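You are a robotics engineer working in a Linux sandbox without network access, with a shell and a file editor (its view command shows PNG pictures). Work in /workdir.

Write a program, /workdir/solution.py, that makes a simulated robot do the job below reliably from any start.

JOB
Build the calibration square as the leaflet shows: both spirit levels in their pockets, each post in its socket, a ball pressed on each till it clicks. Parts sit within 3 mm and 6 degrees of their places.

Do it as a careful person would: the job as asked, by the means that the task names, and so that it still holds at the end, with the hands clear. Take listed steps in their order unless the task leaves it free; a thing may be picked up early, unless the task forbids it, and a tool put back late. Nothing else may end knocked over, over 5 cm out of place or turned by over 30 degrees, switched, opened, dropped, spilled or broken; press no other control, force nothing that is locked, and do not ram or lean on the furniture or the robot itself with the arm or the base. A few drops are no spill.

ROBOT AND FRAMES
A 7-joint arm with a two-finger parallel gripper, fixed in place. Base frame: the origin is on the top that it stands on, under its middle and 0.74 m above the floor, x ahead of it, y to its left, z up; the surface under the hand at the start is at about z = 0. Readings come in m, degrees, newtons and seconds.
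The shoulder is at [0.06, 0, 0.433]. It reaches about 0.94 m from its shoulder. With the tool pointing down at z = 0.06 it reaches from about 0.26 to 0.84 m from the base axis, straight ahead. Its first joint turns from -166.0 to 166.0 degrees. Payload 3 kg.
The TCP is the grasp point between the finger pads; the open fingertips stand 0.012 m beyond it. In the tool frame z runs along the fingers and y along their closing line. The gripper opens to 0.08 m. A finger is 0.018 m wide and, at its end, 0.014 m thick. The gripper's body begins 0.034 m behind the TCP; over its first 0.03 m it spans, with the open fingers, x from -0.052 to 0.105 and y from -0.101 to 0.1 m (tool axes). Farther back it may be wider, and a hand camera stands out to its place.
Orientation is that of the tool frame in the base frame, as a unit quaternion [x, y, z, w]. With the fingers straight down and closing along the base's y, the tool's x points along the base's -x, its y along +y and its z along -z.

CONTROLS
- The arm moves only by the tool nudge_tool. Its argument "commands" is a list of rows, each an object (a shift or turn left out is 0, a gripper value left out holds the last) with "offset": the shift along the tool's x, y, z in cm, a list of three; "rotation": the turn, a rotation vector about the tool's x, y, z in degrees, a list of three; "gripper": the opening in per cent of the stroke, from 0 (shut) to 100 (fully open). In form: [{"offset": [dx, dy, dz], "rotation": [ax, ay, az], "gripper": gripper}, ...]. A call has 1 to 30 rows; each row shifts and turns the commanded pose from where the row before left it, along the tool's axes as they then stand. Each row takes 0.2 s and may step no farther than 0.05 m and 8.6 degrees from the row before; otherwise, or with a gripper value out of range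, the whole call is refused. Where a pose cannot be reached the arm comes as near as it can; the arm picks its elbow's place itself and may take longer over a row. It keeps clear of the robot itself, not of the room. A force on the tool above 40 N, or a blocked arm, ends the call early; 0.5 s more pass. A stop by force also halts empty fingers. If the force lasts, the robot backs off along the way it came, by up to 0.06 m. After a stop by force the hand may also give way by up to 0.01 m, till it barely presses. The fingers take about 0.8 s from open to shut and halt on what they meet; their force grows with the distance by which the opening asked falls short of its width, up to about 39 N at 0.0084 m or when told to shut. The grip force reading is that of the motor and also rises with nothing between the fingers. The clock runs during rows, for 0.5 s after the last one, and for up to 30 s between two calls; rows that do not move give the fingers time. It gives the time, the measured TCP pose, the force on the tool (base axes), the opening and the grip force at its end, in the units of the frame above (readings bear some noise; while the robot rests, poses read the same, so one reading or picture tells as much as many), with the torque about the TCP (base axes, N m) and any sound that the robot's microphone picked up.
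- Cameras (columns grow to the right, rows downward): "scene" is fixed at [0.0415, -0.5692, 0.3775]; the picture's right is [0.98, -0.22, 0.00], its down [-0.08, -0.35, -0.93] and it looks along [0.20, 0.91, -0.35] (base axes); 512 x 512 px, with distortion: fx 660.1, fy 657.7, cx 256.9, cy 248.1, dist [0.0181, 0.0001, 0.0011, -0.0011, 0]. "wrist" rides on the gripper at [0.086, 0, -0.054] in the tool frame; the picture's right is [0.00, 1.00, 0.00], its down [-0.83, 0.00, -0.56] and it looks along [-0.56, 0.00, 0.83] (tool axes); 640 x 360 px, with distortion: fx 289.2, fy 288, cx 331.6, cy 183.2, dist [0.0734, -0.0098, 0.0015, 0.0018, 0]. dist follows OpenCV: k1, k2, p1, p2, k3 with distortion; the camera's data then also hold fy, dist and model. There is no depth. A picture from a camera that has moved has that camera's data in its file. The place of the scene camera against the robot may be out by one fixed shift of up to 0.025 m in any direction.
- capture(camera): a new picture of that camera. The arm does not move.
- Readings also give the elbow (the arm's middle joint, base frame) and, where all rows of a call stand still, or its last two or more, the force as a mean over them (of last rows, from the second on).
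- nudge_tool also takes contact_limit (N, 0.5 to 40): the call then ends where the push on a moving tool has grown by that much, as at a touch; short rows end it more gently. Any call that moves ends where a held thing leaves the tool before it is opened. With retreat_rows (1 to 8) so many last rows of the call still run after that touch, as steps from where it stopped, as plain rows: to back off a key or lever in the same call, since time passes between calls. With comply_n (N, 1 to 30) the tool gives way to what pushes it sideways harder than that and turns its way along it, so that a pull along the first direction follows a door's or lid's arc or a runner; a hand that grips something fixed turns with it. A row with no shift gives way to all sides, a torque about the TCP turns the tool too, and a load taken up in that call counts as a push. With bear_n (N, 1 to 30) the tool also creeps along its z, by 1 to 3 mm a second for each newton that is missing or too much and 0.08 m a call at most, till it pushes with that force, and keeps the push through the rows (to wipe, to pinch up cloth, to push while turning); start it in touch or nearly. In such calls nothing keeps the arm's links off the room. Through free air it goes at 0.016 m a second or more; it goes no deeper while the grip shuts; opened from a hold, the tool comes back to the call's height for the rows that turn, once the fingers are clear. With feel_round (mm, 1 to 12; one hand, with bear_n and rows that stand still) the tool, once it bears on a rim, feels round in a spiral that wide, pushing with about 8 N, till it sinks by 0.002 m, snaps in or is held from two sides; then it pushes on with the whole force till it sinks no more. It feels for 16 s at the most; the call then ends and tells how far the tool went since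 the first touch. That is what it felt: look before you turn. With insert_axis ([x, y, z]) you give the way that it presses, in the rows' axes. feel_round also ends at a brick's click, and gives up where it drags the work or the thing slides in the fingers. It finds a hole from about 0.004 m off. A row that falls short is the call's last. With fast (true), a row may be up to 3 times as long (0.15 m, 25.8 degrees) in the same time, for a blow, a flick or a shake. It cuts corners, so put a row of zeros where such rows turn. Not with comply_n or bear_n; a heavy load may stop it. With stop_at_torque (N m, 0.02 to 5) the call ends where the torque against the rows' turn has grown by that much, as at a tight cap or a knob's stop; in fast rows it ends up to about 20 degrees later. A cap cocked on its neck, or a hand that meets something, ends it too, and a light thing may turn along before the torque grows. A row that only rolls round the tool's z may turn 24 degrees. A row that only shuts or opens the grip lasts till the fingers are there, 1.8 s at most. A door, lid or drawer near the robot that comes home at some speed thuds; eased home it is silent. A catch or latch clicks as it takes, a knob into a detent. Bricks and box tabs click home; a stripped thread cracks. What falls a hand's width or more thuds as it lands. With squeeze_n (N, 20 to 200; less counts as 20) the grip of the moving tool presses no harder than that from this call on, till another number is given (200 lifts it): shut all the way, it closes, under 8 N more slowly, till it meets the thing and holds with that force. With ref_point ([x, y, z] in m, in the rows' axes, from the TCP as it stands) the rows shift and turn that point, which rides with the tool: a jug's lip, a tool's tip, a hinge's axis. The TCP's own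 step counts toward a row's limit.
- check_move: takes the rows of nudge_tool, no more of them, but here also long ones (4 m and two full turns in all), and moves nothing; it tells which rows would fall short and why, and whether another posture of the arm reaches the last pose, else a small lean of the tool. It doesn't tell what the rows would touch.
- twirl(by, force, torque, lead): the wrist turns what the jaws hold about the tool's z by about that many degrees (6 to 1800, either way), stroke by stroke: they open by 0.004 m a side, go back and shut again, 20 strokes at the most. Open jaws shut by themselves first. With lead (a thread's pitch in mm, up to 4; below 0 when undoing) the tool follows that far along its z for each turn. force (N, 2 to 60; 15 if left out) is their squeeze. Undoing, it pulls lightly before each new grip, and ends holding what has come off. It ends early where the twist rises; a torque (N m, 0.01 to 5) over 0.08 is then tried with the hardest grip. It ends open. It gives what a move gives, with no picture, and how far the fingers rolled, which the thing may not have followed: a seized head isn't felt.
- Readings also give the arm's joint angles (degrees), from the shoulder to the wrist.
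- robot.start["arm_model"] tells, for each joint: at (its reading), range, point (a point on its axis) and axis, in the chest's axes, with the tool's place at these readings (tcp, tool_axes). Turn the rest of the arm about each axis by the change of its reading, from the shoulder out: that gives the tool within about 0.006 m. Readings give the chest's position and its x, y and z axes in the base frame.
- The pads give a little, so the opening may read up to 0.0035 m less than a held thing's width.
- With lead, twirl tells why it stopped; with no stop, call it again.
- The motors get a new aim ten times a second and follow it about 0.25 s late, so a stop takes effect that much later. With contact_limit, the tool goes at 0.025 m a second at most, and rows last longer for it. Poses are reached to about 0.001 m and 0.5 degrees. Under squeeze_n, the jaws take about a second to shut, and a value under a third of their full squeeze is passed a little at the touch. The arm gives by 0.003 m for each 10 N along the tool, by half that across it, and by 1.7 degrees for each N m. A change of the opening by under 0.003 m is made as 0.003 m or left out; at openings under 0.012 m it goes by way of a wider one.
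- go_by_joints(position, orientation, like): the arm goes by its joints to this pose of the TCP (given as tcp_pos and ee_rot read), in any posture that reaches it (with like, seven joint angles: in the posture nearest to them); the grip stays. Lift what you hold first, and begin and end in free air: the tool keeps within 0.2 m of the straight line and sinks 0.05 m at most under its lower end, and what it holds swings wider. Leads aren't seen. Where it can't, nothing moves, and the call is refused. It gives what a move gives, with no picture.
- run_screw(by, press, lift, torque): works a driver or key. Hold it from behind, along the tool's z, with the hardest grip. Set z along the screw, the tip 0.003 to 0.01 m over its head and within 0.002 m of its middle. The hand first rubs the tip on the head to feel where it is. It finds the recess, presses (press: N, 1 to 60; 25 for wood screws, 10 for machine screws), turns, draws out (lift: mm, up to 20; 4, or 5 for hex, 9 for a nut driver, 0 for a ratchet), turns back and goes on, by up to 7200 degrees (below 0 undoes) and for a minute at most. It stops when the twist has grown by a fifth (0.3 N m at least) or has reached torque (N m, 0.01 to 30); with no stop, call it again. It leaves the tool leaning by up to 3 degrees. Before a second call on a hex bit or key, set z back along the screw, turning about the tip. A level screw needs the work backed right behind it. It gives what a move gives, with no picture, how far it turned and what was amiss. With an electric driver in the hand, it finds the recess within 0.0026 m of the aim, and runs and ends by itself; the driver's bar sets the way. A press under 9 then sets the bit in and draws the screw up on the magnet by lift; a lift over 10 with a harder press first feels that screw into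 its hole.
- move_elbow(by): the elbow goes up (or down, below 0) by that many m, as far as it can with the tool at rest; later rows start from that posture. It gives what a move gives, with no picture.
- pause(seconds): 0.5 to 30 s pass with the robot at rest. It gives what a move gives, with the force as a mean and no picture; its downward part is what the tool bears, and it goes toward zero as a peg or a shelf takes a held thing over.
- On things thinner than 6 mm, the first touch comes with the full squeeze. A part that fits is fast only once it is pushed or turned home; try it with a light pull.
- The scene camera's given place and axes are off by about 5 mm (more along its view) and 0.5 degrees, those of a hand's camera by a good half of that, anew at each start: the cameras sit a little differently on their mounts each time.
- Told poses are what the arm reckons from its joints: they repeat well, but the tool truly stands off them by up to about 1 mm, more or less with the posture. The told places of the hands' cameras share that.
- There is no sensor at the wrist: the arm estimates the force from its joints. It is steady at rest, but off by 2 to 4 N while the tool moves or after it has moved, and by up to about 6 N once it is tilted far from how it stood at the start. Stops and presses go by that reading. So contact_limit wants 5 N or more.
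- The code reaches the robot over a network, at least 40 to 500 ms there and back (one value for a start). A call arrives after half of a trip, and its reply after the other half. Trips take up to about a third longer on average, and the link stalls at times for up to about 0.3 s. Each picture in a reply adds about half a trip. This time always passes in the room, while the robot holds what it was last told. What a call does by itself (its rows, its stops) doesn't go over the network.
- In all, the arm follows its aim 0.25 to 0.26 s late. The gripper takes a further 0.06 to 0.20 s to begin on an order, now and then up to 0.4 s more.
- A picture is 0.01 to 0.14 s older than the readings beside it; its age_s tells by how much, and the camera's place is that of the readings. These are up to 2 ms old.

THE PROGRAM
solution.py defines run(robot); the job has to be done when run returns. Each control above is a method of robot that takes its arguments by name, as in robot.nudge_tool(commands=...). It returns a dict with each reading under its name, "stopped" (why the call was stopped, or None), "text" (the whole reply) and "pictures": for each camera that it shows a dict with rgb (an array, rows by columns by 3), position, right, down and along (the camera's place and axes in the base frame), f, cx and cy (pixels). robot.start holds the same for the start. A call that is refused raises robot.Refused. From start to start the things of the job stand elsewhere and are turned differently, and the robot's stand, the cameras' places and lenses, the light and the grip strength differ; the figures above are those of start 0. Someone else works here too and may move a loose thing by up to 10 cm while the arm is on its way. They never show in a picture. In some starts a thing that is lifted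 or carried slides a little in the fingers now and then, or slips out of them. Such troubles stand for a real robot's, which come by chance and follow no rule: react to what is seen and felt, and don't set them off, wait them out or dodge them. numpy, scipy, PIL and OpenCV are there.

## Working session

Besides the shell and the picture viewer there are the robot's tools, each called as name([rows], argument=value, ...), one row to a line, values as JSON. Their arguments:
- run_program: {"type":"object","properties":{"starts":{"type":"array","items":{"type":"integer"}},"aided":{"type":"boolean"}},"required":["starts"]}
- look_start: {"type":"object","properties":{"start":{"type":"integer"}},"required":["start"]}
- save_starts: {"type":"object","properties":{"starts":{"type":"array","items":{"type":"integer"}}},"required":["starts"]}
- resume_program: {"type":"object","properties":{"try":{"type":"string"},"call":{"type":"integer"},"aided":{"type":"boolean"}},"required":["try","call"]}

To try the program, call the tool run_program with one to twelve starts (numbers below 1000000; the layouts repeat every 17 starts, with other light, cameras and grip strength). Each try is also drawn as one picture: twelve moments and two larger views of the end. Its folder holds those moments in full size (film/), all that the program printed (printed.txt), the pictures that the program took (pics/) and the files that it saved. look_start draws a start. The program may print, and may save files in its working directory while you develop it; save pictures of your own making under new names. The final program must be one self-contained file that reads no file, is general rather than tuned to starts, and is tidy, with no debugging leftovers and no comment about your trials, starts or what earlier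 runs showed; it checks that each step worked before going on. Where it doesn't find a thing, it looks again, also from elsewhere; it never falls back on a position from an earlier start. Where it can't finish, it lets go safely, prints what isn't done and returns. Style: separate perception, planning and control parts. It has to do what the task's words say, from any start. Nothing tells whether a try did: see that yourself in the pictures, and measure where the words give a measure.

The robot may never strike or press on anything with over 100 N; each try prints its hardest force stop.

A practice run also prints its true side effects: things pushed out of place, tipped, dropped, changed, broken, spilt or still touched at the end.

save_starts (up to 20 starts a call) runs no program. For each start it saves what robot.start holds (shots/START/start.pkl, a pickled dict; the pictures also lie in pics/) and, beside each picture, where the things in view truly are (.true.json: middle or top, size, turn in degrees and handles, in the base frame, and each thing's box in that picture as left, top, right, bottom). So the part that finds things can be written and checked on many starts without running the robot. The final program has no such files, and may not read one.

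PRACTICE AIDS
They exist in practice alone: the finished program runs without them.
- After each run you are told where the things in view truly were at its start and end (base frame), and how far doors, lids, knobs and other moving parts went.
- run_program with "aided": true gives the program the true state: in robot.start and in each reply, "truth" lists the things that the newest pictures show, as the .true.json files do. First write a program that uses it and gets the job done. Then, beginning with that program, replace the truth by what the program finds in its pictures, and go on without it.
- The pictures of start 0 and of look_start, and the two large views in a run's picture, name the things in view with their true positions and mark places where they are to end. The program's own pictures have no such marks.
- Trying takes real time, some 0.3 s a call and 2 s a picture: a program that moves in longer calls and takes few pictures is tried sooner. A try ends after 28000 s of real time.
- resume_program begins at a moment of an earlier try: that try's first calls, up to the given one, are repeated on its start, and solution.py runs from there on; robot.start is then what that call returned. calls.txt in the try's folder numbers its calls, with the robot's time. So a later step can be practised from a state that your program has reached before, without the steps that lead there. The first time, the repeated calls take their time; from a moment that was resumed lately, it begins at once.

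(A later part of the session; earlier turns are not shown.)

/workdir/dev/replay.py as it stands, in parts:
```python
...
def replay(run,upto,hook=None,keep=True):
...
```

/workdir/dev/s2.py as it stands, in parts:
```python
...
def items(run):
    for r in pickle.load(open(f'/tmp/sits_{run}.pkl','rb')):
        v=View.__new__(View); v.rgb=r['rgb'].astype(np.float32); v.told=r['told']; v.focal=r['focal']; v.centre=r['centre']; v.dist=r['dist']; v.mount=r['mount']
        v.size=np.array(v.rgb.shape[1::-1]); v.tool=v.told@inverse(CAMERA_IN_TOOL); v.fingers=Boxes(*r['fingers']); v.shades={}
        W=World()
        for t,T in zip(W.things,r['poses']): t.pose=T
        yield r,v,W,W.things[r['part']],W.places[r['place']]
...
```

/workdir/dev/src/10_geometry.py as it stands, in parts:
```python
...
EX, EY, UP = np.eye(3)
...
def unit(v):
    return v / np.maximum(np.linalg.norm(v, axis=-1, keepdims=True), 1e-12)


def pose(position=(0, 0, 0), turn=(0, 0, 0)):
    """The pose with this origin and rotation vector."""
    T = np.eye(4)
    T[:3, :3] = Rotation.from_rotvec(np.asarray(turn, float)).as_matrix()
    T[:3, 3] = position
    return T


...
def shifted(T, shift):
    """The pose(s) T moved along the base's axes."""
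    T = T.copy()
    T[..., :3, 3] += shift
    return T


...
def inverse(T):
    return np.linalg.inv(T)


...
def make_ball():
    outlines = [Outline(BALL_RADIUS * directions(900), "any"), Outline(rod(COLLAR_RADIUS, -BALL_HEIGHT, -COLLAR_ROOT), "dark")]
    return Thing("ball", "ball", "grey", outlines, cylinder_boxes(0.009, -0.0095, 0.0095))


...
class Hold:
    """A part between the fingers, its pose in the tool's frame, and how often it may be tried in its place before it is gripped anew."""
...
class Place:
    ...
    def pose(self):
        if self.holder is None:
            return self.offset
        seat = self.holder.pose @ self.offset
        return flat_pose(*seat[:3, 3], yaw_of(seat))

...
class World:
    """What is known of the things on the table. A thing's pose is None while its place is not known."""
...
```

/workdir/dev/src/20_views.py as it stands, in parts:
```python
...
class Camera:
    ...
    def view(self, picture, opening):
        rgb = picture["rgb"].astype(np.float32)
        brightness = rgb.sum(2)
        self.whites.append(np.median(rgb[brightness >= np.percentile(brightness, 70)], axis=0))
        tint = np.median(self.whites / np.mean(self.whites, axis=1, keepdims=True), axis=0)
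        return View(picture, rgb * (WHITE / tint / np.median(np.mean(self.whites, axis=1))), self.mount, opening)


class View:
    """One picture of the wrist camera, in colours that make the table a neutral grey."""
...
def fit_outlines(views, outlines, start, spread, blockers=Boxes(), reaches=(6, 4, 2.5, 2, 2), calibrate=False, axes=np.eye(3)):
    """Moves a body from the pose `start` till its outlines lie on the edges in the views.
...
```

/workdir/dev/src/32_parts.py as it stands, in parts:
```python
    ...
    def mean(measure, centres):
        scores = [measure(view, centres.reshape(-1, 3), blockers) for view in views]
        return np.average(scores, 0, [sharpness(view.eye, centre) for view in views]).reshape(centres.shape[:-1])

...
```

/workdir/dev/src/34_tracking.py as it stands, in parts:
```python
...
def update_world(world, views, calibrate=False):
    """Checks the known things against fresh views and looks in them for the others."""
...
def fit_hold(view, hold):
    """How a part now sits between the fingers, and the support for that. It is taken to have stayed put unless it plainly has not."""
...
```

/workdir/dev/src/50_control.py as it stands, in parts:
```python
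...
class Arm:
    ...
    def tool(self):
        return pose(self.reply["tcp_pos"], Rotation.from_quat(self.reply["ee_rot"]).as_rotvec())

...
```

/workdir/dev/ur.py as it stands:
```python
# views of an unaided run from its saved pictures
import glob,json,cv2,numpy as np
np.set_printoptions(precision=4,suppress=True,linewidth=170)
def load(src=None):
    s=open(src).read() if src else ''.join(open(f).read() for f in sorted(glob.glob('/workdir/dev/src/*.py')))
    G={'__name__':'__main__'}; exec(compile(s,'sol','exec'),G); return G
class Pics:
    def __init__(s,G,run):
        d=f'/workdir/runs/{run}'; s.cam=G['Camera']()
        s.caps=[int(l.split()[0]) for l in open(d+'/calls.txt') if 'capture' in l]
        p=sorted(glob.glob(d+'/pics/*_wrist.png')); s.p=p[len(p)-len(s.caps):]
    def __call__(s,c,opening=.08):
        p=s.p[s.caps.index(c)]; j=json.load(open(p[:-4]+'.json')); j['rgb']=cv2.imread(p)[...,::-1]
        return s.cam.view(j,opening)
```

```bash
cd /workdir/dev; sed -n 315,395p src/10_geometry.py; cat > v1.py <<'E'
import sys,cv2,numpy as np
from ur import *
import pickle
G=load()
ims=[]
P=Pics(G,'037_start236')
print([c for c in P.caps if 290<c<400])
def crop(rgb): return cv2.resize(np.clip(rgb,0,255).astype(np.uint8)[130:290,250:410,::-1],None,fx=2.2,fy=2.2,interpolation=cv2.INTER_CUBIC)
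for c in [c for c in P.caps if 305<c<400][:4]: ims.append(crop(P(c,.018).rgb))
L=pickle.load(open('/workdir/runs/032_start107/log.pkl','rb'))
for c in (347,358,361,363):
    p=L[c][2]['pictures']['wrist']; ims.append(crop(cv2.imdecode(p['rgb'],1)))
cv2.imwrite('a.png',np.vstack([np.hstack(ims[:4]),np.hstack(ims[4:])]))
E
OMP_NUM_THREADS=1 python v1.py
```

```text
    for distance in (0.24, 0.28, 0.32):
        walls = [slab.at(leaflet @ flat_pose(0, distance, 0, yaw)) for yaw in np.radians(np.arange(-14, 15))]
        walls = [wall for wall in walls if wall.distance(stand).min() > 0.03]
        if walls:
            return walls[0] + walls[-1]
    return Boxes()


# A post's origin is on its lower shoulder, a level's and a ball's in the middle; z is up when they are seated.
POST_LENGTH = {"red": 0.03, "yellow": 0.07, "blue": 0.09, "green": 0.05}
POST_RADIUS, SPIGOT, PIN = 0.006, 0.013, 0.007
LEVEL_HALF = np.array([0.02, 0.0075, 0.0075])
BALL_RADIUS, BALL_HEIGHT, COLLAR_RADIUS, COLLAR_ROOT = 0.0095, 0.0105, 0.0055, 0.0077


def make_post(colour):
    rods = ((POST_RADIUS, 0, POST_LENGTH[colour]), (0.0038, -SPIGOT, 0), (0.0022, POST_LENGTH[colour], POST_LENGTH[colour] + PIN))
    outlines = [Outline(rod(*size), shade) for size, shade in zip(rods, (colour, "any", "any"))]
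    return Thing(f"{colour} post", "post", colour, outlines, sum((cylinder_boxes(*size) for size in rods), Boxes()))


def make_level():
    return Thing("spirit level", "level", "lime", [Outline(rounded_box(LEVEL_HALF, 0.001), "lime")], Boxes([pose()], [LEVEL_HALF]))


def make_ball():
    outlines = [Outline(BALL_RADIUS * directions(900), "any"), Outline(rod(COLLAR_RADIUS, -BALL_HEIGHT, -COLLAR_ROOT), "dark")]
    return Thing("ball", "ball", "grey", outlines, cylinder_boxes(0.009, -0.0095, 0.0095))


@dataclass
class Hold:
    """A part between the fingers, its pose in the tool's frame, and how often it may be tried in its place before it is gripped anew."""
    part: Thing
    offset: np.ndarray
    chances: int = 2

    @property
    def width(self):
        if self.part.kind == "level":
            return 2 * LEVEL_HALF[np.abs(self.offset[1, :3]).argmax()]
        if self.part.kind == "post":
            return SPIGOT + POST_LENGTH[self.part.colour] + PIN if abs(self.offset[1, 2]) > 0.7 else 2 * POST_RADIUS
        return 2 * BALL_RADIUS

    @property
    def body(self):
        return self.part.body.at(self.offset)


@dataclass(eq=False)
class Place:
    """Where one of some parts is to sit: at `offset` on its holder, or on the table if it has none, and how deep it goes in."""
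    name: str
    parts: list
    holder: Thing
    offset: np.ndarray
    depth: float

    @property
    def pose(self):
        if self.holder is None:
            return self.offset
        seat = self.holder.pose @ self.offset
        return flat_pose(*seat[:3, 3], yaw_of(seat))

    @property
    def occupant(self):
        return next((part for part in self.parts if part.place is self), None)

    @property
    def ready(self):
        """Whether its holder has been found, and is seated if it is a part."""
        return self.holder.pose is not None and (self.holder.kind == "frame" or self.holder.place is not None)


class World:
    """What is known of the things on the table. A thing's pose is None while its place is not known."""

    def __init__(self):
        self.frame, self.leaflet = make_frame(), make_leaflet()
[294, 298, 301, 303, 306, 316, 319, 321, 337, 339, 341, 343, 352, 355, 359, 362, 364]
```

View /workdir/dev/a.png

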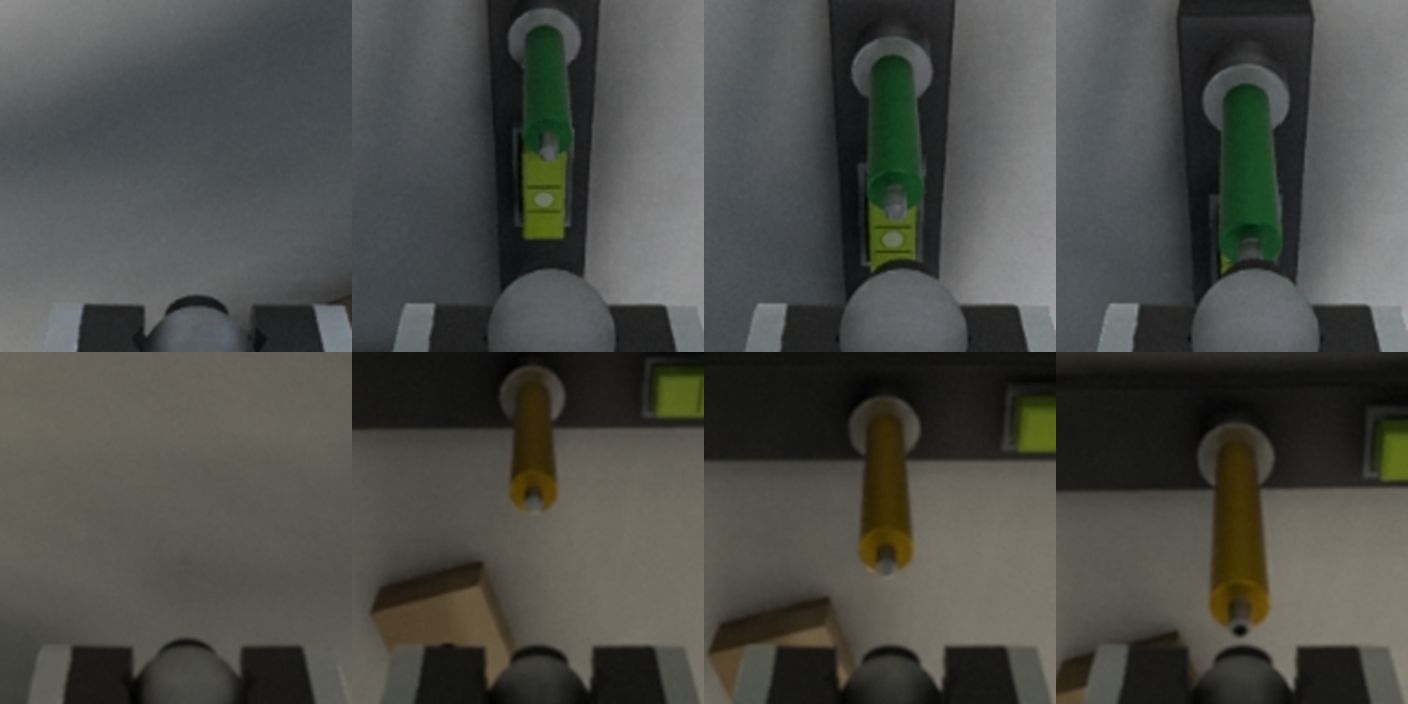

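```bash
cd /workdir/dev; cat > v2.py <<'E'
import pickle,numpy as np
from scipy.spatial.transform import Rotation
np.set_printoptions(precision=1,suppress=True,linewidth=170)
L=pickle.load(open('/workdir/runs/032_start107/log.pkl','rb'))
for i in range(343,470):
    nm,k,r=L[i]
    if 'tcp_pos' in r: tcp=np.array(r['tcp_pos']); R=Rotation.from_quat(r['ee_rot']).as_matrix()
    s=''
    if nm=='capture':
        T=[t for t in r.get('truth') or [] if t['name']=='marker ball']
        if T:
            t=min(T,key=lambda t:np.linalg.norm(t['centre']-tcp)); s=f"{1e3*(t['centre']-tcp)@R} tilt {t['tilt']}"
    if i<366 or nm=='capture' or (nm=='nudge_tool' and 'gripper' in k['commands'][0]): print(i,nm,r.get('grip_width'),r.get('finger_force'),r.get('ft_force'),np.round(tcp[2],4),s)
E
OMP_NUM_THREADS=1 python v2.py; cat src/50_control.py
```

```text
343 nudge_tool 0.0257 0.0 [1.2, -0.4, 0.3] 0.0151 
344 capture None None None 0.0151 [ 0.5 -0.   5.2] tilt 0
345 nudge_tool 0.0177 28.4 [0.6, -0.4, 0.3] 0.0152 
346 nudge_tool 0.0177 27.2 [0.3, 0.3, -1.6] 0.0602 
347 capture None None None 0.0602 [-0.3 -0.   4.2] tilt 0
348 go_by_joints 0.0177 27.5 [0.4, 0.3, -0.3] 0.0496 
349 go_by_joints 0.0173 28.1 [0.4, 0.4, 0.7] 0.0496 
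350 go_by_joints 0.0173 27.9 [-1.2, -0.7, 0.1] 0.0507 
351 go_by_joints 0.0173 27.7 [-0.9, -0.1, -0.4] 0.0503 
352 go_by_joints 0.0173 28.2 [-0.4, 0.5, -0.9] 0.0496 
353 go_by_joints 0.0173 27.7 [-0.6, 0.8, -0.5] 0.0502 
354 go_by_joints 0.0173 28.2 [-0.3, 0.2, 0.4] 0.1105 
355 go_by_joints 0.0173 28.0 [-1.0, -0.4, -0.6] 0.1501 
356 go_by_joints 0.0173 28.2 [-1.0, 0.6, 0.4] 0.1498 
357 go_by_joints 0.0173 27.4 [0.0, 0.8, -0.7] 0.1694 
358 capture None None None 0.1694 [-8.8 -0.6  9.2] tilt 12
359 check_move None None None 0.1694 
360 nudge_tool 0.0173 28.1 [-0.6, 0.2, 0.5] 0.1484 
361 capture None None None 0.1484 [-8.1 -0.4 10.3] tilt 13
362 nudge_tool 0.0173 27.8 [-0.6, 0.5, 0.6] 0.1311 
363 capture None None None 0.1311 [-8.   0.1 10. ] tilt 13
364 nudge_tool 0.0173 28.5 [0.7, 0.4, 1.0] 0.1226 
365 nudge_tool 0.0173 27.8 [-0.8, 0.5, -0.8] 0.1259 
387 capture None None None 0.2005 [-8.2  0.1 10.4] tilt 18
389 capture None None None 0.22 [-8.6  0.2 10.5] tilt 21
391 capture None None None 0.2201 [-8.9  0.1  9.5] tilt 21
394 capture None None None 0.3399 [-9.  -0.8 10.2] tilt 22
403 capture None None None 0.1698 [-8.7 -0.5 11.6] tilt 17
406 capture None None None 0.1488 [-9.4 -0.3 11.5] tilt 17
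408 capture None None None 0.1308 [-9.3 -0.1 11.6] tilt 16
432 capture None None None 0.1997 [-8.4 -0.6 11.6] tilt 39
434 capture None None None 0.2197 [-9.3 -0.2 13. ] tilt 43
436 capture None None None 0.3405 [-9.3 -0.4 13.9] tilt 42
438 capture None None None 0.3395 [-8.7 -0.6 13. ] tilt 42
447 capture None None None 0.0656 [-8.  -0.4 12.6] tilt 38
450 capture None None None 0.0449 [-8.1 -0.1 12.9] tilt 38
452 capture None None None 0.0279 [-8.1 -0.7 12.8] tilt 39
454 nudge_tool 0.0264 0.1 [1.1, 0.0, 0.5] 0.0252 
456 nudge_tool 0.0801 0.1 [1.0, -0.6, -0.6] 0.1362 
457 capture None None None 0.1362 [-28.7  20.5 123.1] tilt 117
459 capture None None None 0.2207 [-71.2  20.1 200.2] tilt 117
461 capture None None None 0.3402 [-72.8  70.2 238.1] tilt 0
463 capture None None None 0.34 [-121.1  156.1  227.3] tilt 0
464 nudge_tool 0.0265 0.1 [0.5, -0.8, -0.1] 0.3401 
467 capture None None None 0.1327 [ -2.9  -0.3 123.6] tilt 117
# =============================================================================================
# Control
# =============================================================================================

class Setback(Exception):
    """A step did not work out; the job looks at how things stand and tries again. `blame` adds to the cost of the way taken."""
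    blame = 3.0


class Mismatch(Setback):
    """Things have been seen to lie otherwise than planned; the job only has to plan anew."""
    blame = 0.3


class Unreachable(Mismatch):
    """The arm cannot go the way that was planned."""
    blame = np.inf


class Arm:
    """The robot's controls in terms of tool poses in the base frame."""

    MAX_ROWS = 30
    GIVE = np.array([0.5, 0.5, 1.0])  # how it yields to a force along each of the tool's axes

    def __init__(self, robot):
        self.robot = robot
        self.reply = robot.start
        self.aim = self.tool
        self.camera = Camera()
        self.clicks = 0

    @property
    def tool(self):
        return pose(self.reply["tcp_pos"], Rotation.from_quat(self.reply["ee_rot"]).as_rotvec())

    @property
    def joints(self):
        return np.radians(self.reply["joint angles"])

    @property
    def opening(self):
        return self.reply["grip_width"]

    @property
    def force(self):
        return np.array(self.reply.get("mean force", self.reply["ft_force"]))

    @property
    def hampered(self):
        """Whether the last move ended early because of the arm itself, not of a touch of the hand."""
        return "out of reach" in self.reply["text"] or "arm was blocked" in self.reply["text"]

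    def _send(self, control, **arguments):
        """Makes one call; tells whether it ran to its end."""
        try:
            self.reply = getattr(self.robot, control)(**arguments)
        except self.robot.Refused as refusal:
            raise Unreachable(f"the robot refused: {refusal}") from None
        self.clicks += sum(line.startswith("heard") and ("snap" in line or "click" in line) for line in self.reply["text"].splitlines())
        return not self.reply["stopped"] and not self.hampered

    def look(self):
        """A new view. It also tells where the tool is, more finely than the readings; later moves count from there."""
        view = self.camera.view(self.robot.capture(camera="wrist")["pictures"]["wrist"], self.opening)
        self.aim = view.tool
        return view

    def follow(self, route, goal):
        """Goes by the joints through the postures of a route, in short legs, and ends at the pose `goal`."""
        stops = [self.joints]
        for posture in route:
            legs = int(np.ceil(np.max(np.abs(posture - stops[-1]) / np.radians([45, 35, 60, 45, 90, 60, 200]))))
            if np.abs(posture - stops[-1]).max() > np.radians(1):
                stops += list(np.linspace(stops[-1], posture, legs + 1)[1:])
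        tools = [link_frames(posture)[-1] for posture in stops[1:-1]] + [goal]
        for posture, tool in zip(stops[1:] or stops, tools):
            arrived = self._send("go_by_joints", position=tool[:3, 3].tolist(), like=np.degrees(posture).tolist(),
                                 orientation=Rotation.from_matrix(tool[:3, :3]).as_quat().tolist())
            self.aim = tool if arrived else self.tool
            if not arrived:
                raise Setback(f"the arm stopped on its way: {self.reply['stopped']}")

    def _rows(self, goals, step):
        rows = []
        for start, goal in zip([self.aim, *goals], goals):
            turn, shift = turn_between(start, goal), goal[:3, 3] - start[:3, 3]
            count = int(max(1, np.ceil(np.linalg.norm(shift) / step), np.ceil(np.linalg.norm(turn) / np.radians(5))))
            rows += [{"offset": (100 * shift / count @ (start @ pose(turn=turn * k / count))[:3, :3]).tolist(),
                      "rotation": np.degrees(turn / count).tolist()} for k in range(count)]
        return rows

    def can_slide(self, *goals):
        return "would fall short: row" not in self.robot.check_move(commands=self._rows(goals, 0.015)[:self.MAX_ROWS])["text"]

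    def slide(self, *goals, step=0.015, touch=None):
        """Moves the tool along straight lines, `step` per row; tells whether it got through untouched."""
        rows, limit = self._rows(goals, step), {} if touch is None else {"contact_limit": touch}
        for first in range(0, len(rows), self.MAX_ROWS):
            if not self._send("nudge_tool", commands=rows[first:first + self.MAX_ROWS], **limit):
                self.aim = self.tool
                return False
        self.aim = goals[-1]
        return True

    def feel_round(self):
        """Bears down lightly and feels round in a spiral till the held part sinks into its hole."""
        self.slide(shifted(self.aim, -0.001 * UP))
        self._send("nudge_tool", commands=[{}] * 5, bear_n=4, feel_round=4, insert_axis=(-UP @ self.aim[:3, :3]).tolist())
        self.aim = self.tool

    def grip(self, opening):
        self._send("nudge_tool", commands=[{"gripper": 100 * min(opening / STROKE, 1)}])
```

```bash
cd /workdir/dev; cat > v3.py <<'E'
# opening while a ball is held, against its true seat
import pickle,sys,glob,numpy as np
from scipy.spatial.transform import Rotation
np.set_printoptions(precision=1,suppress=True,linewidth=170)
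rows=[]
for f in sorted(glob.glob('/workdir/runs/0[23]*/log.pkl')):
    run=f.split('/')[-2]
    if run<'023': continue
    L=pickle.load(open(f,'rb'))
    if not L[0][2].get('truth'): continue
    shut=False
    for i,(nm,k,r) in enumerate(L):
        if 'tcp_pos' in r: tcp=np.array(r['tcp_pos']); R=Rotation.from_quat(r['ee_rot']).as_matrix()
        if r.get('grip_width') is not None: w=r['grip_width']
        if nm=='nudge_tool':
            c=k['commands']
            if 'gripper' in c[0]: shut=c[0]['gripper']==0; w0=w; touched=False; first=None
            elif k.get('contact_limit')==6. or 'bear_n' in k: touched=True
        if nm=='capture' and shut and 0.012<w<.025:
            T=[t for t in r.get('truth') or [] if t['name']=='marker ball' and np.linalg.norm(t['centre']-tcp)<.022]
            if not T: continue
            t=min(T,key=lambda t:np.linalg.norm(t['centre']-tcp)); o=1e3*(t['centre']-tcp)@R
            if first is None: first=(w,o,t['tilt'])
            rows.append((run,i,w0,first[0],w,touched,o,first[1],t['tilt'],first[2]))
pickle.dump(rows,open('v3.pkl','wb'))
print(len(rows))
import collections
print('untouched: change since grip',sorted(collections.Counter(round(1e4*(r[4]-r[2])) for r in rows if not r[5]).items()))
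print('touched',sorted(collections.Counter(round(1e4*(r[4]-r[2])) for r in rows if r[5]).items()))
print('w0',sorted(collections.Counter(round(1e4*(r[2])) for r in rows).items()))
last=None
for r in rows:
    if (abs(r[4]-r[2])>.00025 or abs(r[6][0]-r[7][0])>3) and (r[0],r[2],r[4],r[5])!=last:
        print(r[0],r[1],r[2:6],r[6],r[7],r[8],r[9]); last=(r[0],r[2],r[4],r[5])
E
OMP_NUM_THREADS=1 python v3.py | head -70
```

```text
1913
untouched: change since grip [(-4, 21), (-3, 23), (-2, 47), (-1, 25), (0, 1530), (2, 4), (3, 6), (4, 7)]
touched [(-20, 14), (-7, 7), (-4, 14), (-2, 13), (-1, 14), (0, 131), (2, 57)]
w0 [(170, 12), (171, 40), (172, 36), (173, 108), (174, 249), (175, 335), (176, 335), (177, 367), (178, 293), (179, 57), (182, 4), (184, 4), (195, 33), (198, 36), (202, 4)]
023_start35 380 (0.0178, 0.0178, 0.0175, False) [-2.4 -0.1  8. ] [-1.4  0.2  8.1] 75 116
023_start35 455 (0.0198, 0.0198, 0.0178, True) [-1.9 -0.6 -1.8] [-1.7  0.4  4.8] 48 65
023_start35 727 (0.0198, 0.0198, 0.0191, True) [-1.9 -0.3  6.5] [-0.9 -0.1  5.6] 56 63
025_start35 290 (0.0178, 0.0178, 0.0175, False) [-0.1 -0.2  5.4] [ 0.7 -0.5  5.2] 0 0
025_start42 339 (0.0179, 0.0179, 0.0175, False) [ 1.5 -0.2  6.8] [ 1.9 -0.1  7.1] 0 0
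025_start59 279 (0.0176, 0.0176, 0.0172, False) [ 0.3 -0.3 10.9] [1.  1.3 5. ] 1 0
025_start62 224 (0.0177, 0.0177, 0.0173, False) [ 0.8 -0.1  4.6] [ 1.1 -0.5  4.6] 0 0
027_start78 393 (0.0202, 0.0202, 0.0199, False) [-2.3 -0.7 10.6] [-1.7 -0.5 10.6] 69 69
027_start79 232 (0.017, 0.017, 0.0174, False) [2.4 0.2 4.3] [1.7 0.5 5.2] 1 0
027_start80 276 (0.0178, 0.0178, 0.0174, False) [ 0.3 -0.5  8. ] [ 0.5 -0.3  7.8] 0 0
027_start84 473 (0.0178, 0.0178, 0.0174, False) [0.7 0.2 6.1] [ 1.2 -0.1  6.2] 1 0
028_start77 368 (0.0182, 0.0182, 0.0179, False) [-2.   1.2 10.1] [-1.9  0.6  9.7] 105 143
028_start93 438 (0.0178, 0.0178, 0.0175, False) [ 0.5  0.6 10.1] [-0.3  0.1  5.2] 0 0
028_start97 315 (0.0177, 0.0174, 0.0174, False) [ 2.6 -0.5  3.2] [ 2.6 -0.5  3.2] 0 0
031_start101 309 (0.0174, 0.0174, 0.0177, False) [1.5 0.2 4.9] [ 1.1 -0.2  4.8] 0 0
031_start103 313 (0.0178, 0.0175, 0.0175, False) [1.3 0.4 5.6] [1.3 0.4 5.6] 0 0
031_start103 363 (0.0175, 0.0175, 0.0172, False) [1.7 0.1 4.8] [1.1 0.1 5.1] 1 0
031_start106 232 (0.0175, 0.0175, 0.0171, False) [-0.1 -0.2  4.9] [0.3 0.2 4.7] 1 0
032_start107 358 (0.0177, 0.0177, 0.0173, False) [-8.8 -0.6  9.2] [-0.3 -0.   4.2] 12 0
032_start107 387 (0.0177, 0.0177, 0.0173, True) [-8.2  0.1 10.4] [-0.3 -0.   4.2] 18 0
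032_start107 638 (0.0177, 0.0177, 0.0173, False) [0.4 0.3 9.4] [1.1 0.1 7.5] 13 65
032_start112 321 (0.0174, 0.0178, 0.0178, False) [-0.6  0.1  5.6] [-0.6  0.1  5.6] 1 1
032_start118 457 (0.0172, 0.0172, 0.0175, False) [ 0.1 -0.1  5.7] [-1.4 -0.1  4.9] 1 0
```

```bash
cd /workdir/dev; cat > v4.py <<'E'
import pickle,numpy as np
np.set_printoptions(precision=3,suppress=True,linewidth=170)
L=pickle.load(open('/workdir/runs/032_start107/log.pkl','rb'))
for i in range(346,358):
    nm,k,r=L[i]
    if 'tcp_pos' in r and nm!='capture': print(i,r['tcp_pos'],np.array(r['ee_rot']),r['joint angles'],[l for l in r['text'].splitlines() if l.startswith('heard')])
seen={}
for i in range(300,364):
    for t in L[i][2].get('truth') or []:
        seen[(t['name'],tuple(np.round(t['centre'][:2],2)))]=(i,t['centre'])
for k,v in seen.items(): print(k[0],v[0],np.array(v[1]))
E
OMP_NUM_THREADS=1 python v4.py; sed -n 1,200p src/40_planning.py | grep -n "def plan_route" -A48
```

```text
346 [0.1862, -0.2433, 0.0602] [ 0.499  0.863  0.037 -0.063] [-61.7, 28.7, -0.9, 164.4, -1.1, -4.8, -1.3] []
348 [0.2342, -0.2288, 0.0496] [ 0.439  0.896  0.032 -0.066] [-52.6, 31.3, -0.2, 161.4, -0.5, -4.3, -0.1] []
349 [0.2777, -0.2065, 0.0496] [ 0.381  0.922  0.029 -0.066] [-44.5, 31.3, 0.6, 159.7, -0.2, -2.7, 1.1] []
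350 [0.3207, -0.1733, 0.0507] [ 0.313  0.947  0.026 -0.066] [-35.8, 31.3, 1.4, 157.8, -0.3, -1.0, 2.3] []
351 [0.3577, -0.1322, 0.0503] [ 0.247  0.966  0.021 -0.069] [-26.7, 31.6, 1.8, 155.8, -0.5, 0.8, 4.0] []
352 [0.3966, -0.1258, 0.0496] [ 0.19   0.979  0.02  -0.067] [-23.6, 32.6, 1.9, 150.6, -2.3, 4.8, 2.3] []
353 [0.4406, -0.1396, 0.0502] [ 0.143  0.987  0.017 -0.067] [-21.5, 34.4, 0.9, 142.9, -0.9, 10.7, -3.3] []
354 [0.4858, -0.1537, 0.1105] [ 0.089  0.994  0.015 -0.067] [-20.1, 26.8, 0.2, 138.4, -1.2, 22.6, -8.5] []
355 [0.529, -0.1649, 0.1501] [ 0.035  0.997  0.01  -0.067] [-20.3, 24.8, 1.0, 131.4, -3.0, 31.5, -12.7] []
356 [0.5672, -0.1749, 0.1498] [-0.012  0.998  0.002 -0.069] [-17.7, 29.1, -0.9, 123.3, -3.4, 35.2, -17.0] []
357 [0.6056, -0.1834, 0.1694] [-0.065  0.995 -0.005 -0.074] [-17.6, 31.3, -0.3, 115.0, -5.2, 41.5, -21.1] []
calibration frame 363 [ 0.532 -0.18   0.016]
spirit level 363 [ 0.592 -0.124  0.026]
spirit level 363 [ 0.546 -0.29   0.026]
red post 363 [ 0.614 -0.28   0.044]
yellow post 363 [ 0.601 -0.186  0.064]
green post 363 [ 0.584 -0.062  0.054]
blue post 363 [ 0.48  -0.298  0.074]
marker ball 310 [ 0.104 -0.274  0.056]
marker ball 346 [ 0.185 -0.243  0.055]
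marker ball 363 [ 0.363 -0.375  0.009]
marker ball 363 [ 0.614 -0.28   0.072]
ball board 363 [ 0.283 -0.324  0.009]
leaflet 363 [ 0.52  -0.486  0.133]
marker ball 311 [ 0.152 -0.271  0.054]
marker ball 312 [ 0.203 -0.258  0.055]
marker ball 313 [ 0.249 -0.237  0.055]
marker ball 314 [ 0.292 -0.208  0.045]
marker ball 315 [ 0.33  -0.188  0.045]
marker ball 316 [ 0.379 -0.183  0.055]
post board 363 [ 0.797 -0.176  0.01 ]
marker ball 317 [ 0.424 -0.172  0.105]
marker ball 318 [ 0.468 -0.154  0.105]
marker ball 319 [ 0.51  -0.13   0.124]
marker ball 320 [ 0.553 -0.097  0.125]
marker ball 325 [ 0.586 -0.062  0.124]
marker ball 363 [ 0.584 -0.062  0.092]
marker ball 347 [ 0.186 -0.243  0.056]
marker ball 348 [ 0.238 -0.234  0.038]
marker ball 349 [ 0.282 -0.211  0.038]
marker ball 350 [ 0.326 -0.178  0.039]
marker ball 351 [ 0.364 -0.136  0.039]
marker ball 352 [ 0.403 -0.128  0.038]
marker ball 353 [ 0.447 -0.142  0.039]
marker ball 354 [ 0.493 -0.155  0.099]
marker ball 355 [ 0.536 -0.165  0.139]
marker ball 356 [ 0.574 -0.175  0.139]
marker ball 363 [ 0.609 -0.184  0.12 ]
143:def plan_route(start, goal, hand, obstacles, margin, low):
144-    """Postures to pass, each on a straight line in the joints from the last, or None. Near its ends, a route may be as tight as they are."""
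145-    ends = body_clearance(np.array([start, goal]), hand, obstacles)
146-    end_points = link_frames(np.array([start, goal]))[:, -1, :3, 3]
147-
148-    def room_needed(tools):
149-        travel = np.linalg.norm(tools[:, None, :3, 3] - end_points, axis=2)
150-        return np.minimum((ends - 0.002 + 0.12 * travel).min(1), margin)
151-
152-    def is_free(route):
153-        postures = postures_on(start, route)
154-        return (body_clearance(postures, hand, obstacles) >= room_needed(link_frames(postures)[:, -1])).all()
155-
156-    routes = chain(low_routes(start, goal, hand, obstacles, room_needed) if low else [], raised_routes(start, goal))
157-    return next(filter(is_free, (route + [goal] for route in routes)), None)
158-
159-
```

```bash
cd /workdir/dev; nproc; ls /workdir/runs/03[1-4]*/log.pkl | wc -l; mkdir -p hb; cat > v5.py <<'E'
# collects the looks at held balls from logged aided runs
import sys,pickle,numpy as np,io,contextlib
from replay import replay
for run in sys.argv[1:]:
    rows=[]
    def hook(G,R):
        f=G['fit_hold']
        def g(view,hold):
            r=f(view,hold)
            if hold.part.kind=='ball':
                tcp=view.tool[:3,3]; T=[t for t in R.L[R.i][2].get('truth') or [] if t['name']=='marker ball' and np.linalg.norm(t['centre']-tcp)<.025]
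                t=min(T,key=lambda t:np.linalg.norm(t['centre']-tcp)) if T else None
                p=dict(R.L[R.i][2]['pictures']['wrist']); gain=view.rgb.mean((0,1))/p['rgb'].mean((0,1))
                op=[q[2]['grip_width'] for q in R.L[:R.i] if q[2].get('grip_width') is not None][-1]
                rows.append(dict(run=run,call=R.i,pic=p,gain=gain,mount=view.mount.copy(),opening=op,offset=hold.offset.copy(),old=r.pose.copy(),sup=r.support,
                    true=None if t is None else (t['centre']-tcp)@view.tool[:3,:3],tilt=None if t is None else t['tilt']))
            return r
        G['fit_hold']=g
    try:
        with contextlib.redirect_stdout(io.StringIO()): replay(run,9999,hook,keep=False)
    except AssertionError as e: print(run,'diverged',e)
    pickle.dump(rows,open(f'hb/{run}.pkl','wb')); print(run,len(rows),flush=True)
E
ls -d /workdir/runs/03[2-4]*/log.pkl | cut -d/ -f4 > hbl.txt; echo 028_start93 >> hbl.txt; echo 025_start59 >> hbl.txt; wc -l hbl.txt; df -h /workdir | tail -1
(time (cat hbl.txt | OMP_NUM_THREADS=1 timeout 560 xargs -P $(nproc) -n 1 python v5.py)) 2>&1 | tr '\n' ';'
```

```text
2
37
27 hbl.txt
/dev/vda        252G   16G   67G  19% /
032_start108 12;032_start107 48;032_start110 16;032_start111 16;032_start112 16;032_start113 16;032_start114 16;032_start115 16;032_start116 16;032_start117 16;032_start118 24;032_start119 16;033_start108 16;034_start116 16;034_start120 16;034_start121 16;034_start123 16;034_start122 16;;real	9m20.011s;user	16m39.305s;sys	0m15.124s;
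```

```bash
cd /workdir/dev; cat > v6.py <<'E'
# adds the looks at the held ball of unaided runs
from ur import *
import pickle
G=load(); globals().update({k:v for k,v in G.items() if k[0]!='_'})
for run,calls in (('037_start236',(306,316,319,321)),('035_start222',(324,337))):
    P=Pics(G,run); w=World(); V=[P(c) for c in P.caps[:11]]
    update_world(w,V,calibrate=True); print(run,P.cam.mount,[c for c in P.caps if calls[0]-10<c<calls[0]+70])
    if len(calls)==2: calls=[c for c in P.caps if c>=calls[0]][:4]
    rows=[]; ball=w.balls[0]; hold=None
    for c in calls:
        v=P(c,.0176)
        if hold is None:
            hold=Hold(ball,inverse(v.tool)@pose(v.tool[:3,3]-.005*UP))
            hold.offset=inverse(v.tool)@fit_outlines([v],ball.outlines,v.tool@hold.offset,[.001]*3+[0]*3).pose
        r=fit_hold(v,hold)
        pth=P.p[P.caps.index(c)]; j=json.load(open(pth[:-4]+'.json')); j['rgb']=cv2.imread(pth)[...,::-1].copy()
        rows.append(dict(run=run,call=c,pic=j,gain=v.rgb.mean((0,1))/j['rgb'].mean((0,1)),mount=v.mount.copy(),opening=.0176,offset=hold.offset.copy(),old=r.pose.copy(),sup=r.support,true=None,tilt=None))
        print(c,1e3*r.pose[:3,3],r.support); hold.offset=r.pose if r.support>.3 else hold.offset
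    pickle.dump(rows,open(f'hb/{run}.pkl','wb'))
E
OMP_NUM_THREADS=1 python v6.py
cat > v7.py <<'E'
from ur import *
import pickle,sys
np.set_printoptions(precision=2,suppress=True,linewidth=170)
G=load(); globals().update({k:v for k,v in G.items() if k[0]!='_'})
def rows(pat='*'):
    for f in sorted(glob.glob(f'hb/{pat}.pkl')):
        for r in pickle.load(open(f,'rb')):
            r['view']=View(r['pic'],r['pic']['rgb']*r['gain'],r['mount'],r['opening']); yield r
if __name__=='__main__':
  for pat,calls in (('037_start236',(306,316,319)),('035_start222',(324,337)),('032_start107',(347,358,361))):
    for r in rows(pat):
        if r['call'] not in calls: continue
        v=r['view']; b=make_ball(); start=v.tool@r['offset']; closing=v.tool[:3,1]; down=unit((UP@closing)*closing-UP); side=np.cross(closing,down); axes=np.column_stack([side,closing,down])
        print(pat,r['call'],'offset',1e3*r['offset'][:3,3],'true',None if r['true'] is None else 1e3*r['true'],'old sup %.2f'%r['sup'])
        for d in (-3,0,3,6):
            fs=[fit_outlines([v],b.outlines,shifted(start,1e-3*(s*side+d*down)),[.002,.001,.002,.02,.1,.02],reaches=(5,3,2),axes=axes) for s in range(-9,10,3)]
            print('   ',' | '.join('%.2f %5.1f %4.1f'%(f.support,*(1e3*(inverse(v.tool)@f.pose)[[0,2],3])) for f in fs))
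E
OMP_NUM_THREADS=1 python v7.py
```

```text
037_start236 [-0.0025 -0.0015 -0.0058 -0.0047 -0.0002  0.0001] [298, 301, 303, 306, 316, 319, 321, 337, 339, 341, 343, 352, 355, 359, 362, 364]
306 [-0.7932  0.2377  3.6693] 0.9594594594594594
316 [-0.8113 -0.5118  3.618 ] 0.20270270270270271
319 [-0.823  -0.1714  3.6155] 0.10810810810810811
321 [-0.761  -0.1604  3.7022] 0.06944444444444445
035_start222 [ 0.0014 -0.0023 -0.     -0.0014  0.0063  0.0013] [316, 319, 321, 324, 337, 340, 342, 358, 360, 362, 364, 371, 374, 376, 392]
324 [-0.2937 -0.5661  3.9237] 1.0
337 [-0.2721 -0.3106  3.9615] 0.14285714285714285
340 [ 0.3623 -0.3858 -0.8375] 0.5540540540540541
342 [ 0.735  -0.3477 -3.2554] 0.7627118644067796
037_start236 306 offset [-0.8   0.24  3.68] true None old sup 0.96
    0.20  -9.9  1.2 | 0.30  -7.2  0.6 | 0.24  -3.5  0.6 | 0.27   1.3 -1.4 | 0.93   1.1  2.5 | 0.73   5.1  0.4 | 0.56   7.3 -0.8
    0.28  -9.3  3.8 | 0.14  -6.2  2.4 | 0.96  -1.2  4.0 | 0.96  -0.2  3.4 | 0.52   4.3  1.1 | 0.16   6.1  3.6 | 0.23   8.0  3.9
    0.49  -9.1  8.1 | 0.94  -2.7  5.0 | 0.96  -1.7  4.3 | 0.35  -0.9  6.1 | 0.27   2.1  7.4 | 0.18   5.3  6.8 | 0.15   8.1  6.8
    0.94  -4.3  6.0 | 0.70  -7.3  9.2 | 0.39  -5.6 10.4 | 0.16  -0.8  9.8 | 0.24   2.0  9.7 | 0.22   5.1  9.8 | 0.15   8.4  9.5
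037_start236 316 offset [-0.79  0.24  3.67] true None old sup 0.20
    0.11  -9.0  0.2 | 0.14  -6.5 -0.4 | 0.05  -3.9  0.7 | 0.09  -0.7  0.8 | 0.09   2.4  0.5 | 0.14   5.1  0.4 | 0.29  10.4  0.4
    0.04  -9.9  3.7 | 0.16  -7.1  3.8 | 0.11  -3.4  3.8 | 0.19  -0.5  3.5 | 0.19   2.0  3.9 | 0.81   8.4  3.4 | 0.80   9.1  2.9
    0.06 -10.3  6.9 | 0.17  -6.7  6.7 | 0.15  -3.6  6.4 | 0.15  -0.7  7.1 | 0.78   7.2  4.3 | 0.80   7.9  3.7 | 0.27   7.3  6.7
    0.19  -9.6  9.4 | 0.16  -7.2 10.1 | 0.39  -2.8  9.9 | 0.79   5.8  5.2 | 0.54   2.5  9.0 | 0.33   7.0  8.5 | 0.33   8.9 10.1
037_start236 319 offset [-0.79  0.24  3.67] true None old sup 0.11
    0.16  -9.2  0.4 | 0.11  -6.1  0.6 | 0.19  -4.3 -0.1 | 0.12  -0.7  0.4 | 0.13   2.5  0.1 | 0.10   4.9  0.2 | 0.42  10.4  0.9
    0.18  -9.6  3.5 | 0.07  -7.1  3.6 | 0.04  -3.6  3.5 | 0.14  -0.8  3.5 | 0.11   2.5  3.4 | 0.95   8.4  3.4 | 0.97   9.1  2.9
    0.18 -10.3  6.1 | 0.07  -6.8  6.4 | 0.10  -3.9  6.4 | 0.26  -0.5  8.1 | 0.96   7.2  4.3 | 0.95   7.9  3.7 | 0.49   7.1  6.9
    0.11 -10.1  9.4 | 0.13  -7.0 10.2 | 0.43  -2.5  9.8 | 0.93   5.8  5.3 | 0.82   2.7  8.8 | 0.47   4.7  9.1 | 0.22   8.5  8.9
035_start222 324 offset [-0.4  -0.56  3.98] true None old sup 1.00
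    0.12  -8.9 -0.2 | 0.10  -5.2  0.2 | 0.06  -2.3  0.3 | 0.23   0.5  1.3 | 0.97   1.9  2.6 | 0.57   6.2  0.5 | 0.17   8.1  2.4
    0.07  -8.6  2.3 | 0.05  -5.6  3.4 | 0.51  -3.1  5.1 | 0.96   0.7  3.3 | 0.30   1.6  4.5 | 0.15   5.7  4.8 | 0.13   8.0  5.9
    0.12  -9.7  6.1 | 0.51  -7.0  7.1 | 1.00  -0.5  4.1 | 0.48  -2.1  7.4 | 0.16   2.2  7.2 | 0.15   4.5  8.1 | 0.13   7.9  8.3
    0.51  -9.2  8.4 | 1.00  -1.8  4.9 | 0.59  -5.2  9.6 | 0.12  -1.5 10.3 | 0.18   1.4  9.9 | 0.12   4.4 10.2 | 0.10   7.6 11.2
035_start222 337 offset [-0.29 -0.57  3.92] true None old sup 0.14
    0.24  -8.3  0.9 | 0.97  -7.0  2.4 | 0.67  -3.7  1.0 | 0.55  -0.1 -0.6 | 0.13   3.2  1.7 | 0.16   6.5  1.5 | 0.12   8.4  2.1
    0.99  -8.4  3.2 | 0.98  -7.6  2.7 | 0.26  -3.6  2.0 | 0.13  -0.2  3.8 | 0.09   2.9  4.2 | 0.09   5.8  4.9 | 0.08   8.4  5.2
    0.99  -8.9  3.5 | 0.21  -8.3  5.6 | 0.09  -3.6  6.0 | 0.09  -0.8  6.3 | 0.07   2.2  7.0 | 0.08   5.1  7.8 | 0.06   8.2  8.3
    0.23 -12.0  8.5 | 0.14  -6.9  9.4 | 0.06  -4.0  9.7 | 0.04  -0.9 10.0 | 0.08   1.4  9.8 | 0.21   5.0 11.2 | 0.11   7.5 10.7
032_start107 347 offset [-0.29 -0.22  4.59] true [-1.    0.31  4.27] old sup 0.96
    0.10  -8.3  0.1 | 0.15  -6.2  1.3 | 0.23  -2.3  1.8 | 0.61   4.4 -0.2 | 0.81   1.9  2.9 | 0.44   4.0  2.5 | 0.15   8.1  3.1
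    0.13  -8.8  3.1 | 0.23  -5.4  4.4 | 0.40  -0.4  2.7 | 0.94   0.3  4.0 | 0.40   1.7  4.5 | 0.15   5.9  5.6 | 0.14   8.4  6.1
    0.30  -8.8  6.8 | 0.71  -4.6  6.8 | 0.96  -1.3  5.0 | 0.64  -2.5  7.7 | 0.13   2.6  7.8 | 0.14   5.1  8.3 | 0.13   7.9  8.6
    0.50  -9.6  9.5 | 0.91  -2.9  6.2 | 0.60  -5.5 10.2 | 0.15  -1.3 10.7 | 0.17   1.5 10.6 | 0.18   4.7 11.3 | 0.11   7.8 11.3
032_start107 358 offset [-0.39 -0.28  4.38] true [-8.47 -0.45  9.94] old sup 0.58
    0.10  -8.9  0.3 | 0.17  -5.5  1.3 | 0.22  -1.4  0.1 | 0.56   2.4 -0.1 | 0.57   1.1  3.6 | 0.36   6.0  1.1 | 0.21   9.0  1.2
    0.21  -9.5  3.9 | 0.26  -4.7  3.2 | 0.55  -2.6  4.3 | 0.73  -0.8  4.9 | 0.20   2.8  4.2 | 0.16   6.3  3.8 | 0.14   8.2  5.5
    0.23 -10.1  6.2 | 0.95  -7.3  8.4 | 0.67  -3.3  6.4 | 0.31  -3.1  7.2 | 0.09   2.1  7.7 | 0.10   5.0  7.9 | 0.16   8.3  8.9
    0.97  -9.0  9.6 | 0.95  -7.8  8.8 | 0.37  -5.5  9.1 | 0.09  -1.1 10.5 | 0.14   1.7 10.9 | 0.21   4.6 11.5 | 0.30   7.5 11.2
032_start107 361 offset [-0.31 -0.45  4.53] true [-8.79 -0.89 10.  ] old sup 0.63
    0.16  -8.9  0.6 | 0.18  -4.2  0.1 | 0.22  -1.0  0.1 | 0.56   0.9  1.5 | 0.55   1.1  3.6 | 0.32   6.0  1.2 | 0.22   8.6  1.2
    0.21  -8.1  3.5 | 0.16  -5.3  3.5 | 0.92  -5.5  7.2 | 0.70  -0.3  4.5 | 0.20   3.0  4.4 | 0.10   5.7  4.8 | 0.16   8.1  6.2
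    0.09  -9.2  5.7 | 0.95  -7.1  8.3 | 0.63  -3.2  6.3 | 0.26  -0.8  6.8 | 0.05   2.3  8.4 | 0.12   5.0  8.3 | 0.20   8.6  8.9
    0.95  -8.9  9.5 | 0.87  -7.5  8.6 | 0.40  -6.1  9.6 | 0.11  -1.5 10.9 | 0.17   1.8 10.9 | 0.25   5.2 12.2 | 0.27   8.4 11.1
```

```bash
cd /workdir/dev; cat > v8.py <<'E'
from v7 import *
import time
old=G['slipped_poses']
def variant(asides):
    def sp(view,hold,down):
        start=view.tool@hold.offset; across=np.cross(view.tool[:3,1],down)
        return [shifted(start,a*across+d*down) for a in asides for d in np.arange(-0.006,0.007,0.003)]
    return sp
b=make_ball(); n=0; t=[0,0]
for r in rows():
    n+=1; out=[]
    for k,asides in enumerate(((0,-.0085,.0085),(0,-.0045,.0045,-.009,.009))):
        G['slipped_poses']=variant(asides); t0=time.time()
        f=G['fit_hold'](r['view'],Hold(b,r['offset'])); t[k]+=time.time()-t0; out.append(f)
    if any(np.linalg.norm((f.pose-r['old'])[:3,3])>.001 for f in out):
        print(r['run'][:3]+r['run'][9:],r['call'],'true',None if r['true'] is None else (1e3*r['true']).round(1),r['tilt'],'old',(1e3*r['old'][:3,3]).round(1),'%.2f'%r['sup'],*['| %s %.2f'%((1e3*f.pose[:3,3]).round(1),f.support) for f in out],flush=True)
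print(n,t)
E
OMP_NUM_THREADS=1 python v8.py
```

```text
032107 358 true [-8.5 -0.5  9.9] 12 old [-0.3 -0.5  4.5] 0.58 | [-9.6 -0.3 10.1] 1.00 | [-10.1  -0.3  10.4] 1.00
032107 361 true [-8.8 -0.9 10. ] 13 old [-0.3 -0.4  4.5] 0.63 | [-9.6 -0.3 10. ] 0.95 | [-10.1  -0.3  10.4] 0.97
032107 363 true [-8.7 -0.2  9.7] 13 old [-0.3 -0.5  4.6] 0.51 | [-9.7 -0.3 10.1] 0.94 | [-5.5 -0.4  7.2] 0.91
032107 389 true [-9.2  0.3 10. ] 21 old [-0.4 -0.5  4.5] 0.60 | [-10.   -0.3  10.1] 0.91 | [-5.6 -0.5  7.1] 0.94
032107 391 true [-9.5  0.3  9.3] 21 old [-0.4 -0.7  4.4] 0.51 | [-10.   -0.4  10.1] 0.92 | [-10.6  -0.4  10.5] 0.91
032107 394 true [-9.6 -0.6  9.8] 22 old [-0.4 -0.1  4.3] 0.55 | [-10.1  -0.2  10.2] 0.86 | [-5.6 -0.1  7.2] 0.86
032107 403 true [-9.4 -0.2 11.4] 17 old [-0.5  0.1  4.3] 0.53 | [-0.5  0.1  4.3] 0.53 | [-5.8 -0.4  8.9] 0.85
032107 406 true [-10.1  -0.1  11.1] 17 old [-0.6 -0.4  4.3] 0.56 | [-0.6 -0.4  4.3] 0.56 | [-5.9 -0.5  8.9] 0.88
032107 408 true [-10.    0.4  11.3] 16 old [-0.6 -0.5  4.5] 0.35 | [-0.6 -0.5  4.5] 0.35 | [-6.  -0.4  8.9] 0.73
032107 434 true [-9.9 -0.1 12.8] 43 old [-1.4 -0.4  8. ] 0.65 | [-1.4 -0.4  8. ] 0.65 | [-6.7 -0.3 10.7] 0.70
032107 436 true [-9.3  0.4 13.2] 42 old [-1.4 -0.7  7.9] 0.55 | [-1.4 -0.7  7.9] 0.55 | [-6.6 -0.4 10.8] 0.67
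032107 447 true [-8.8 -0.4 12.5] 38 old [-1.3 -0.4  7.9] 0.62 | [-1.3 -0.4  7.9] 0.62 | [-6.4 -0.4 10.6] 0.73
032118 294 true [ 0.7 -0.9  6.4] 0 old [0.6 1.1 5.1] 0.83 | [0.6 1.1 5.1] 0.83 | [-4.6  1.2  8.6] 0.94
034120 284 true [-2.2  0.   5.7] 0 old [ 0.1 -1.4  5.2] 0.85 | [ 0.1 -1.4  5.2] 0.85 | [-5.1 -1.3  8.7] 0.96
035222 337 true None None old [-0.3 -0.3  4. ] 0.14 | [-8.7 -0.5  3.4] 1.00 | [-9.2 -0.5  3.6] 1.00
035222 340 true None None old [ 0.4 -0.4 -0.8] 0.55 | [-8.7 -0.5  3.4] 1.00 | [-9.2 -0.5  3.6] 1.00
035222 342 true None None old [ 0.7 -0.3 -3.3] 0.76 | [-8.8 -0.5  3.4] 1.00 | [-4.8 -0.4  1.1] 0.96
037236 316 true None None old [-0.8 -0.5  3.6] 0.20 | [7.9 0.3 3.7] 0.79 | [8.3 0.3 3.4] 0.80
037236 319 true None None old [-0.8 -0.2  3.6] 0.11 | [7.9 0.3 3.7] 0.94 | [8.3 0.3 3.4] 0.94
037236 321 true None None old [-0.8 -0.2  3.7] 0.07 | [7.9 0.3 3.7] 0.88 | [8.3 0.3 3.4] 0.89
332 [57.52779150009155, 92.27888345718384]
```

```bash
cd /workdir/dev; cp /workdir/solution.py solution_037.py; grep -n "FINGERTIP\b.*=\|^STROKE\|0\.009\b" src/*.py | cut -c1-190; grep -n "WELL_SEEN *=" src/*.py; sed -n 1,14p src/10_geometry.py
```

```text
src/10_geometry.py:172:STROKE = 0.08
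src/10_geometry.py:173:FINGERTIP = 0.012
src/10_geometry.py:199:        spans += [((-0.009, 0.009), (pad, pad + side * 0.0145), (-0.011, FINGERTIP)),
src/10_geometry.py:342:    return Thing("ball", "ball", "grey", outlines, cylinder_boxes(0.009, -0.0095, 0.0095))
src/44_grasping.py:40:    return FINGERTIP * np.cos(tilt) + 0.009 * abs(np.sin(tilt))
src/44_grasping.py:296:        tips = back * (1, 1, 0) - 0.02 * ahead + aside * np.cross(UP, ahead) + (0.002 + 0.009 * abs(np.sin(tilt))) * UP
src/52_hand.py:202:        arm.slide(shifted(arm.aim, (1.5 * FINGERTIP - arm.aim[2, 3]) * UP), touch=self.TOUCH)
src/32_parts.py:3:WELL_SEEN = 0.55
"""Builds the calibration square: two spirit levels, four posts, four marker balls.

The file has five parts: geometry (the robot and the parts as they are made), perception,
planning, control, and the job that ties them together. Lengths are in metres, poses are
4 x 4 matrices in the base frame, and angles are in radians unless a name says otherwise.
"""
from collections import namedtuple
from contextlib import contextmanager
from copy import copy
from dataclasses import dataclass, replace
from itertools import chain, combinations, product, zip_longest

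import cv2
import numpy as np
```

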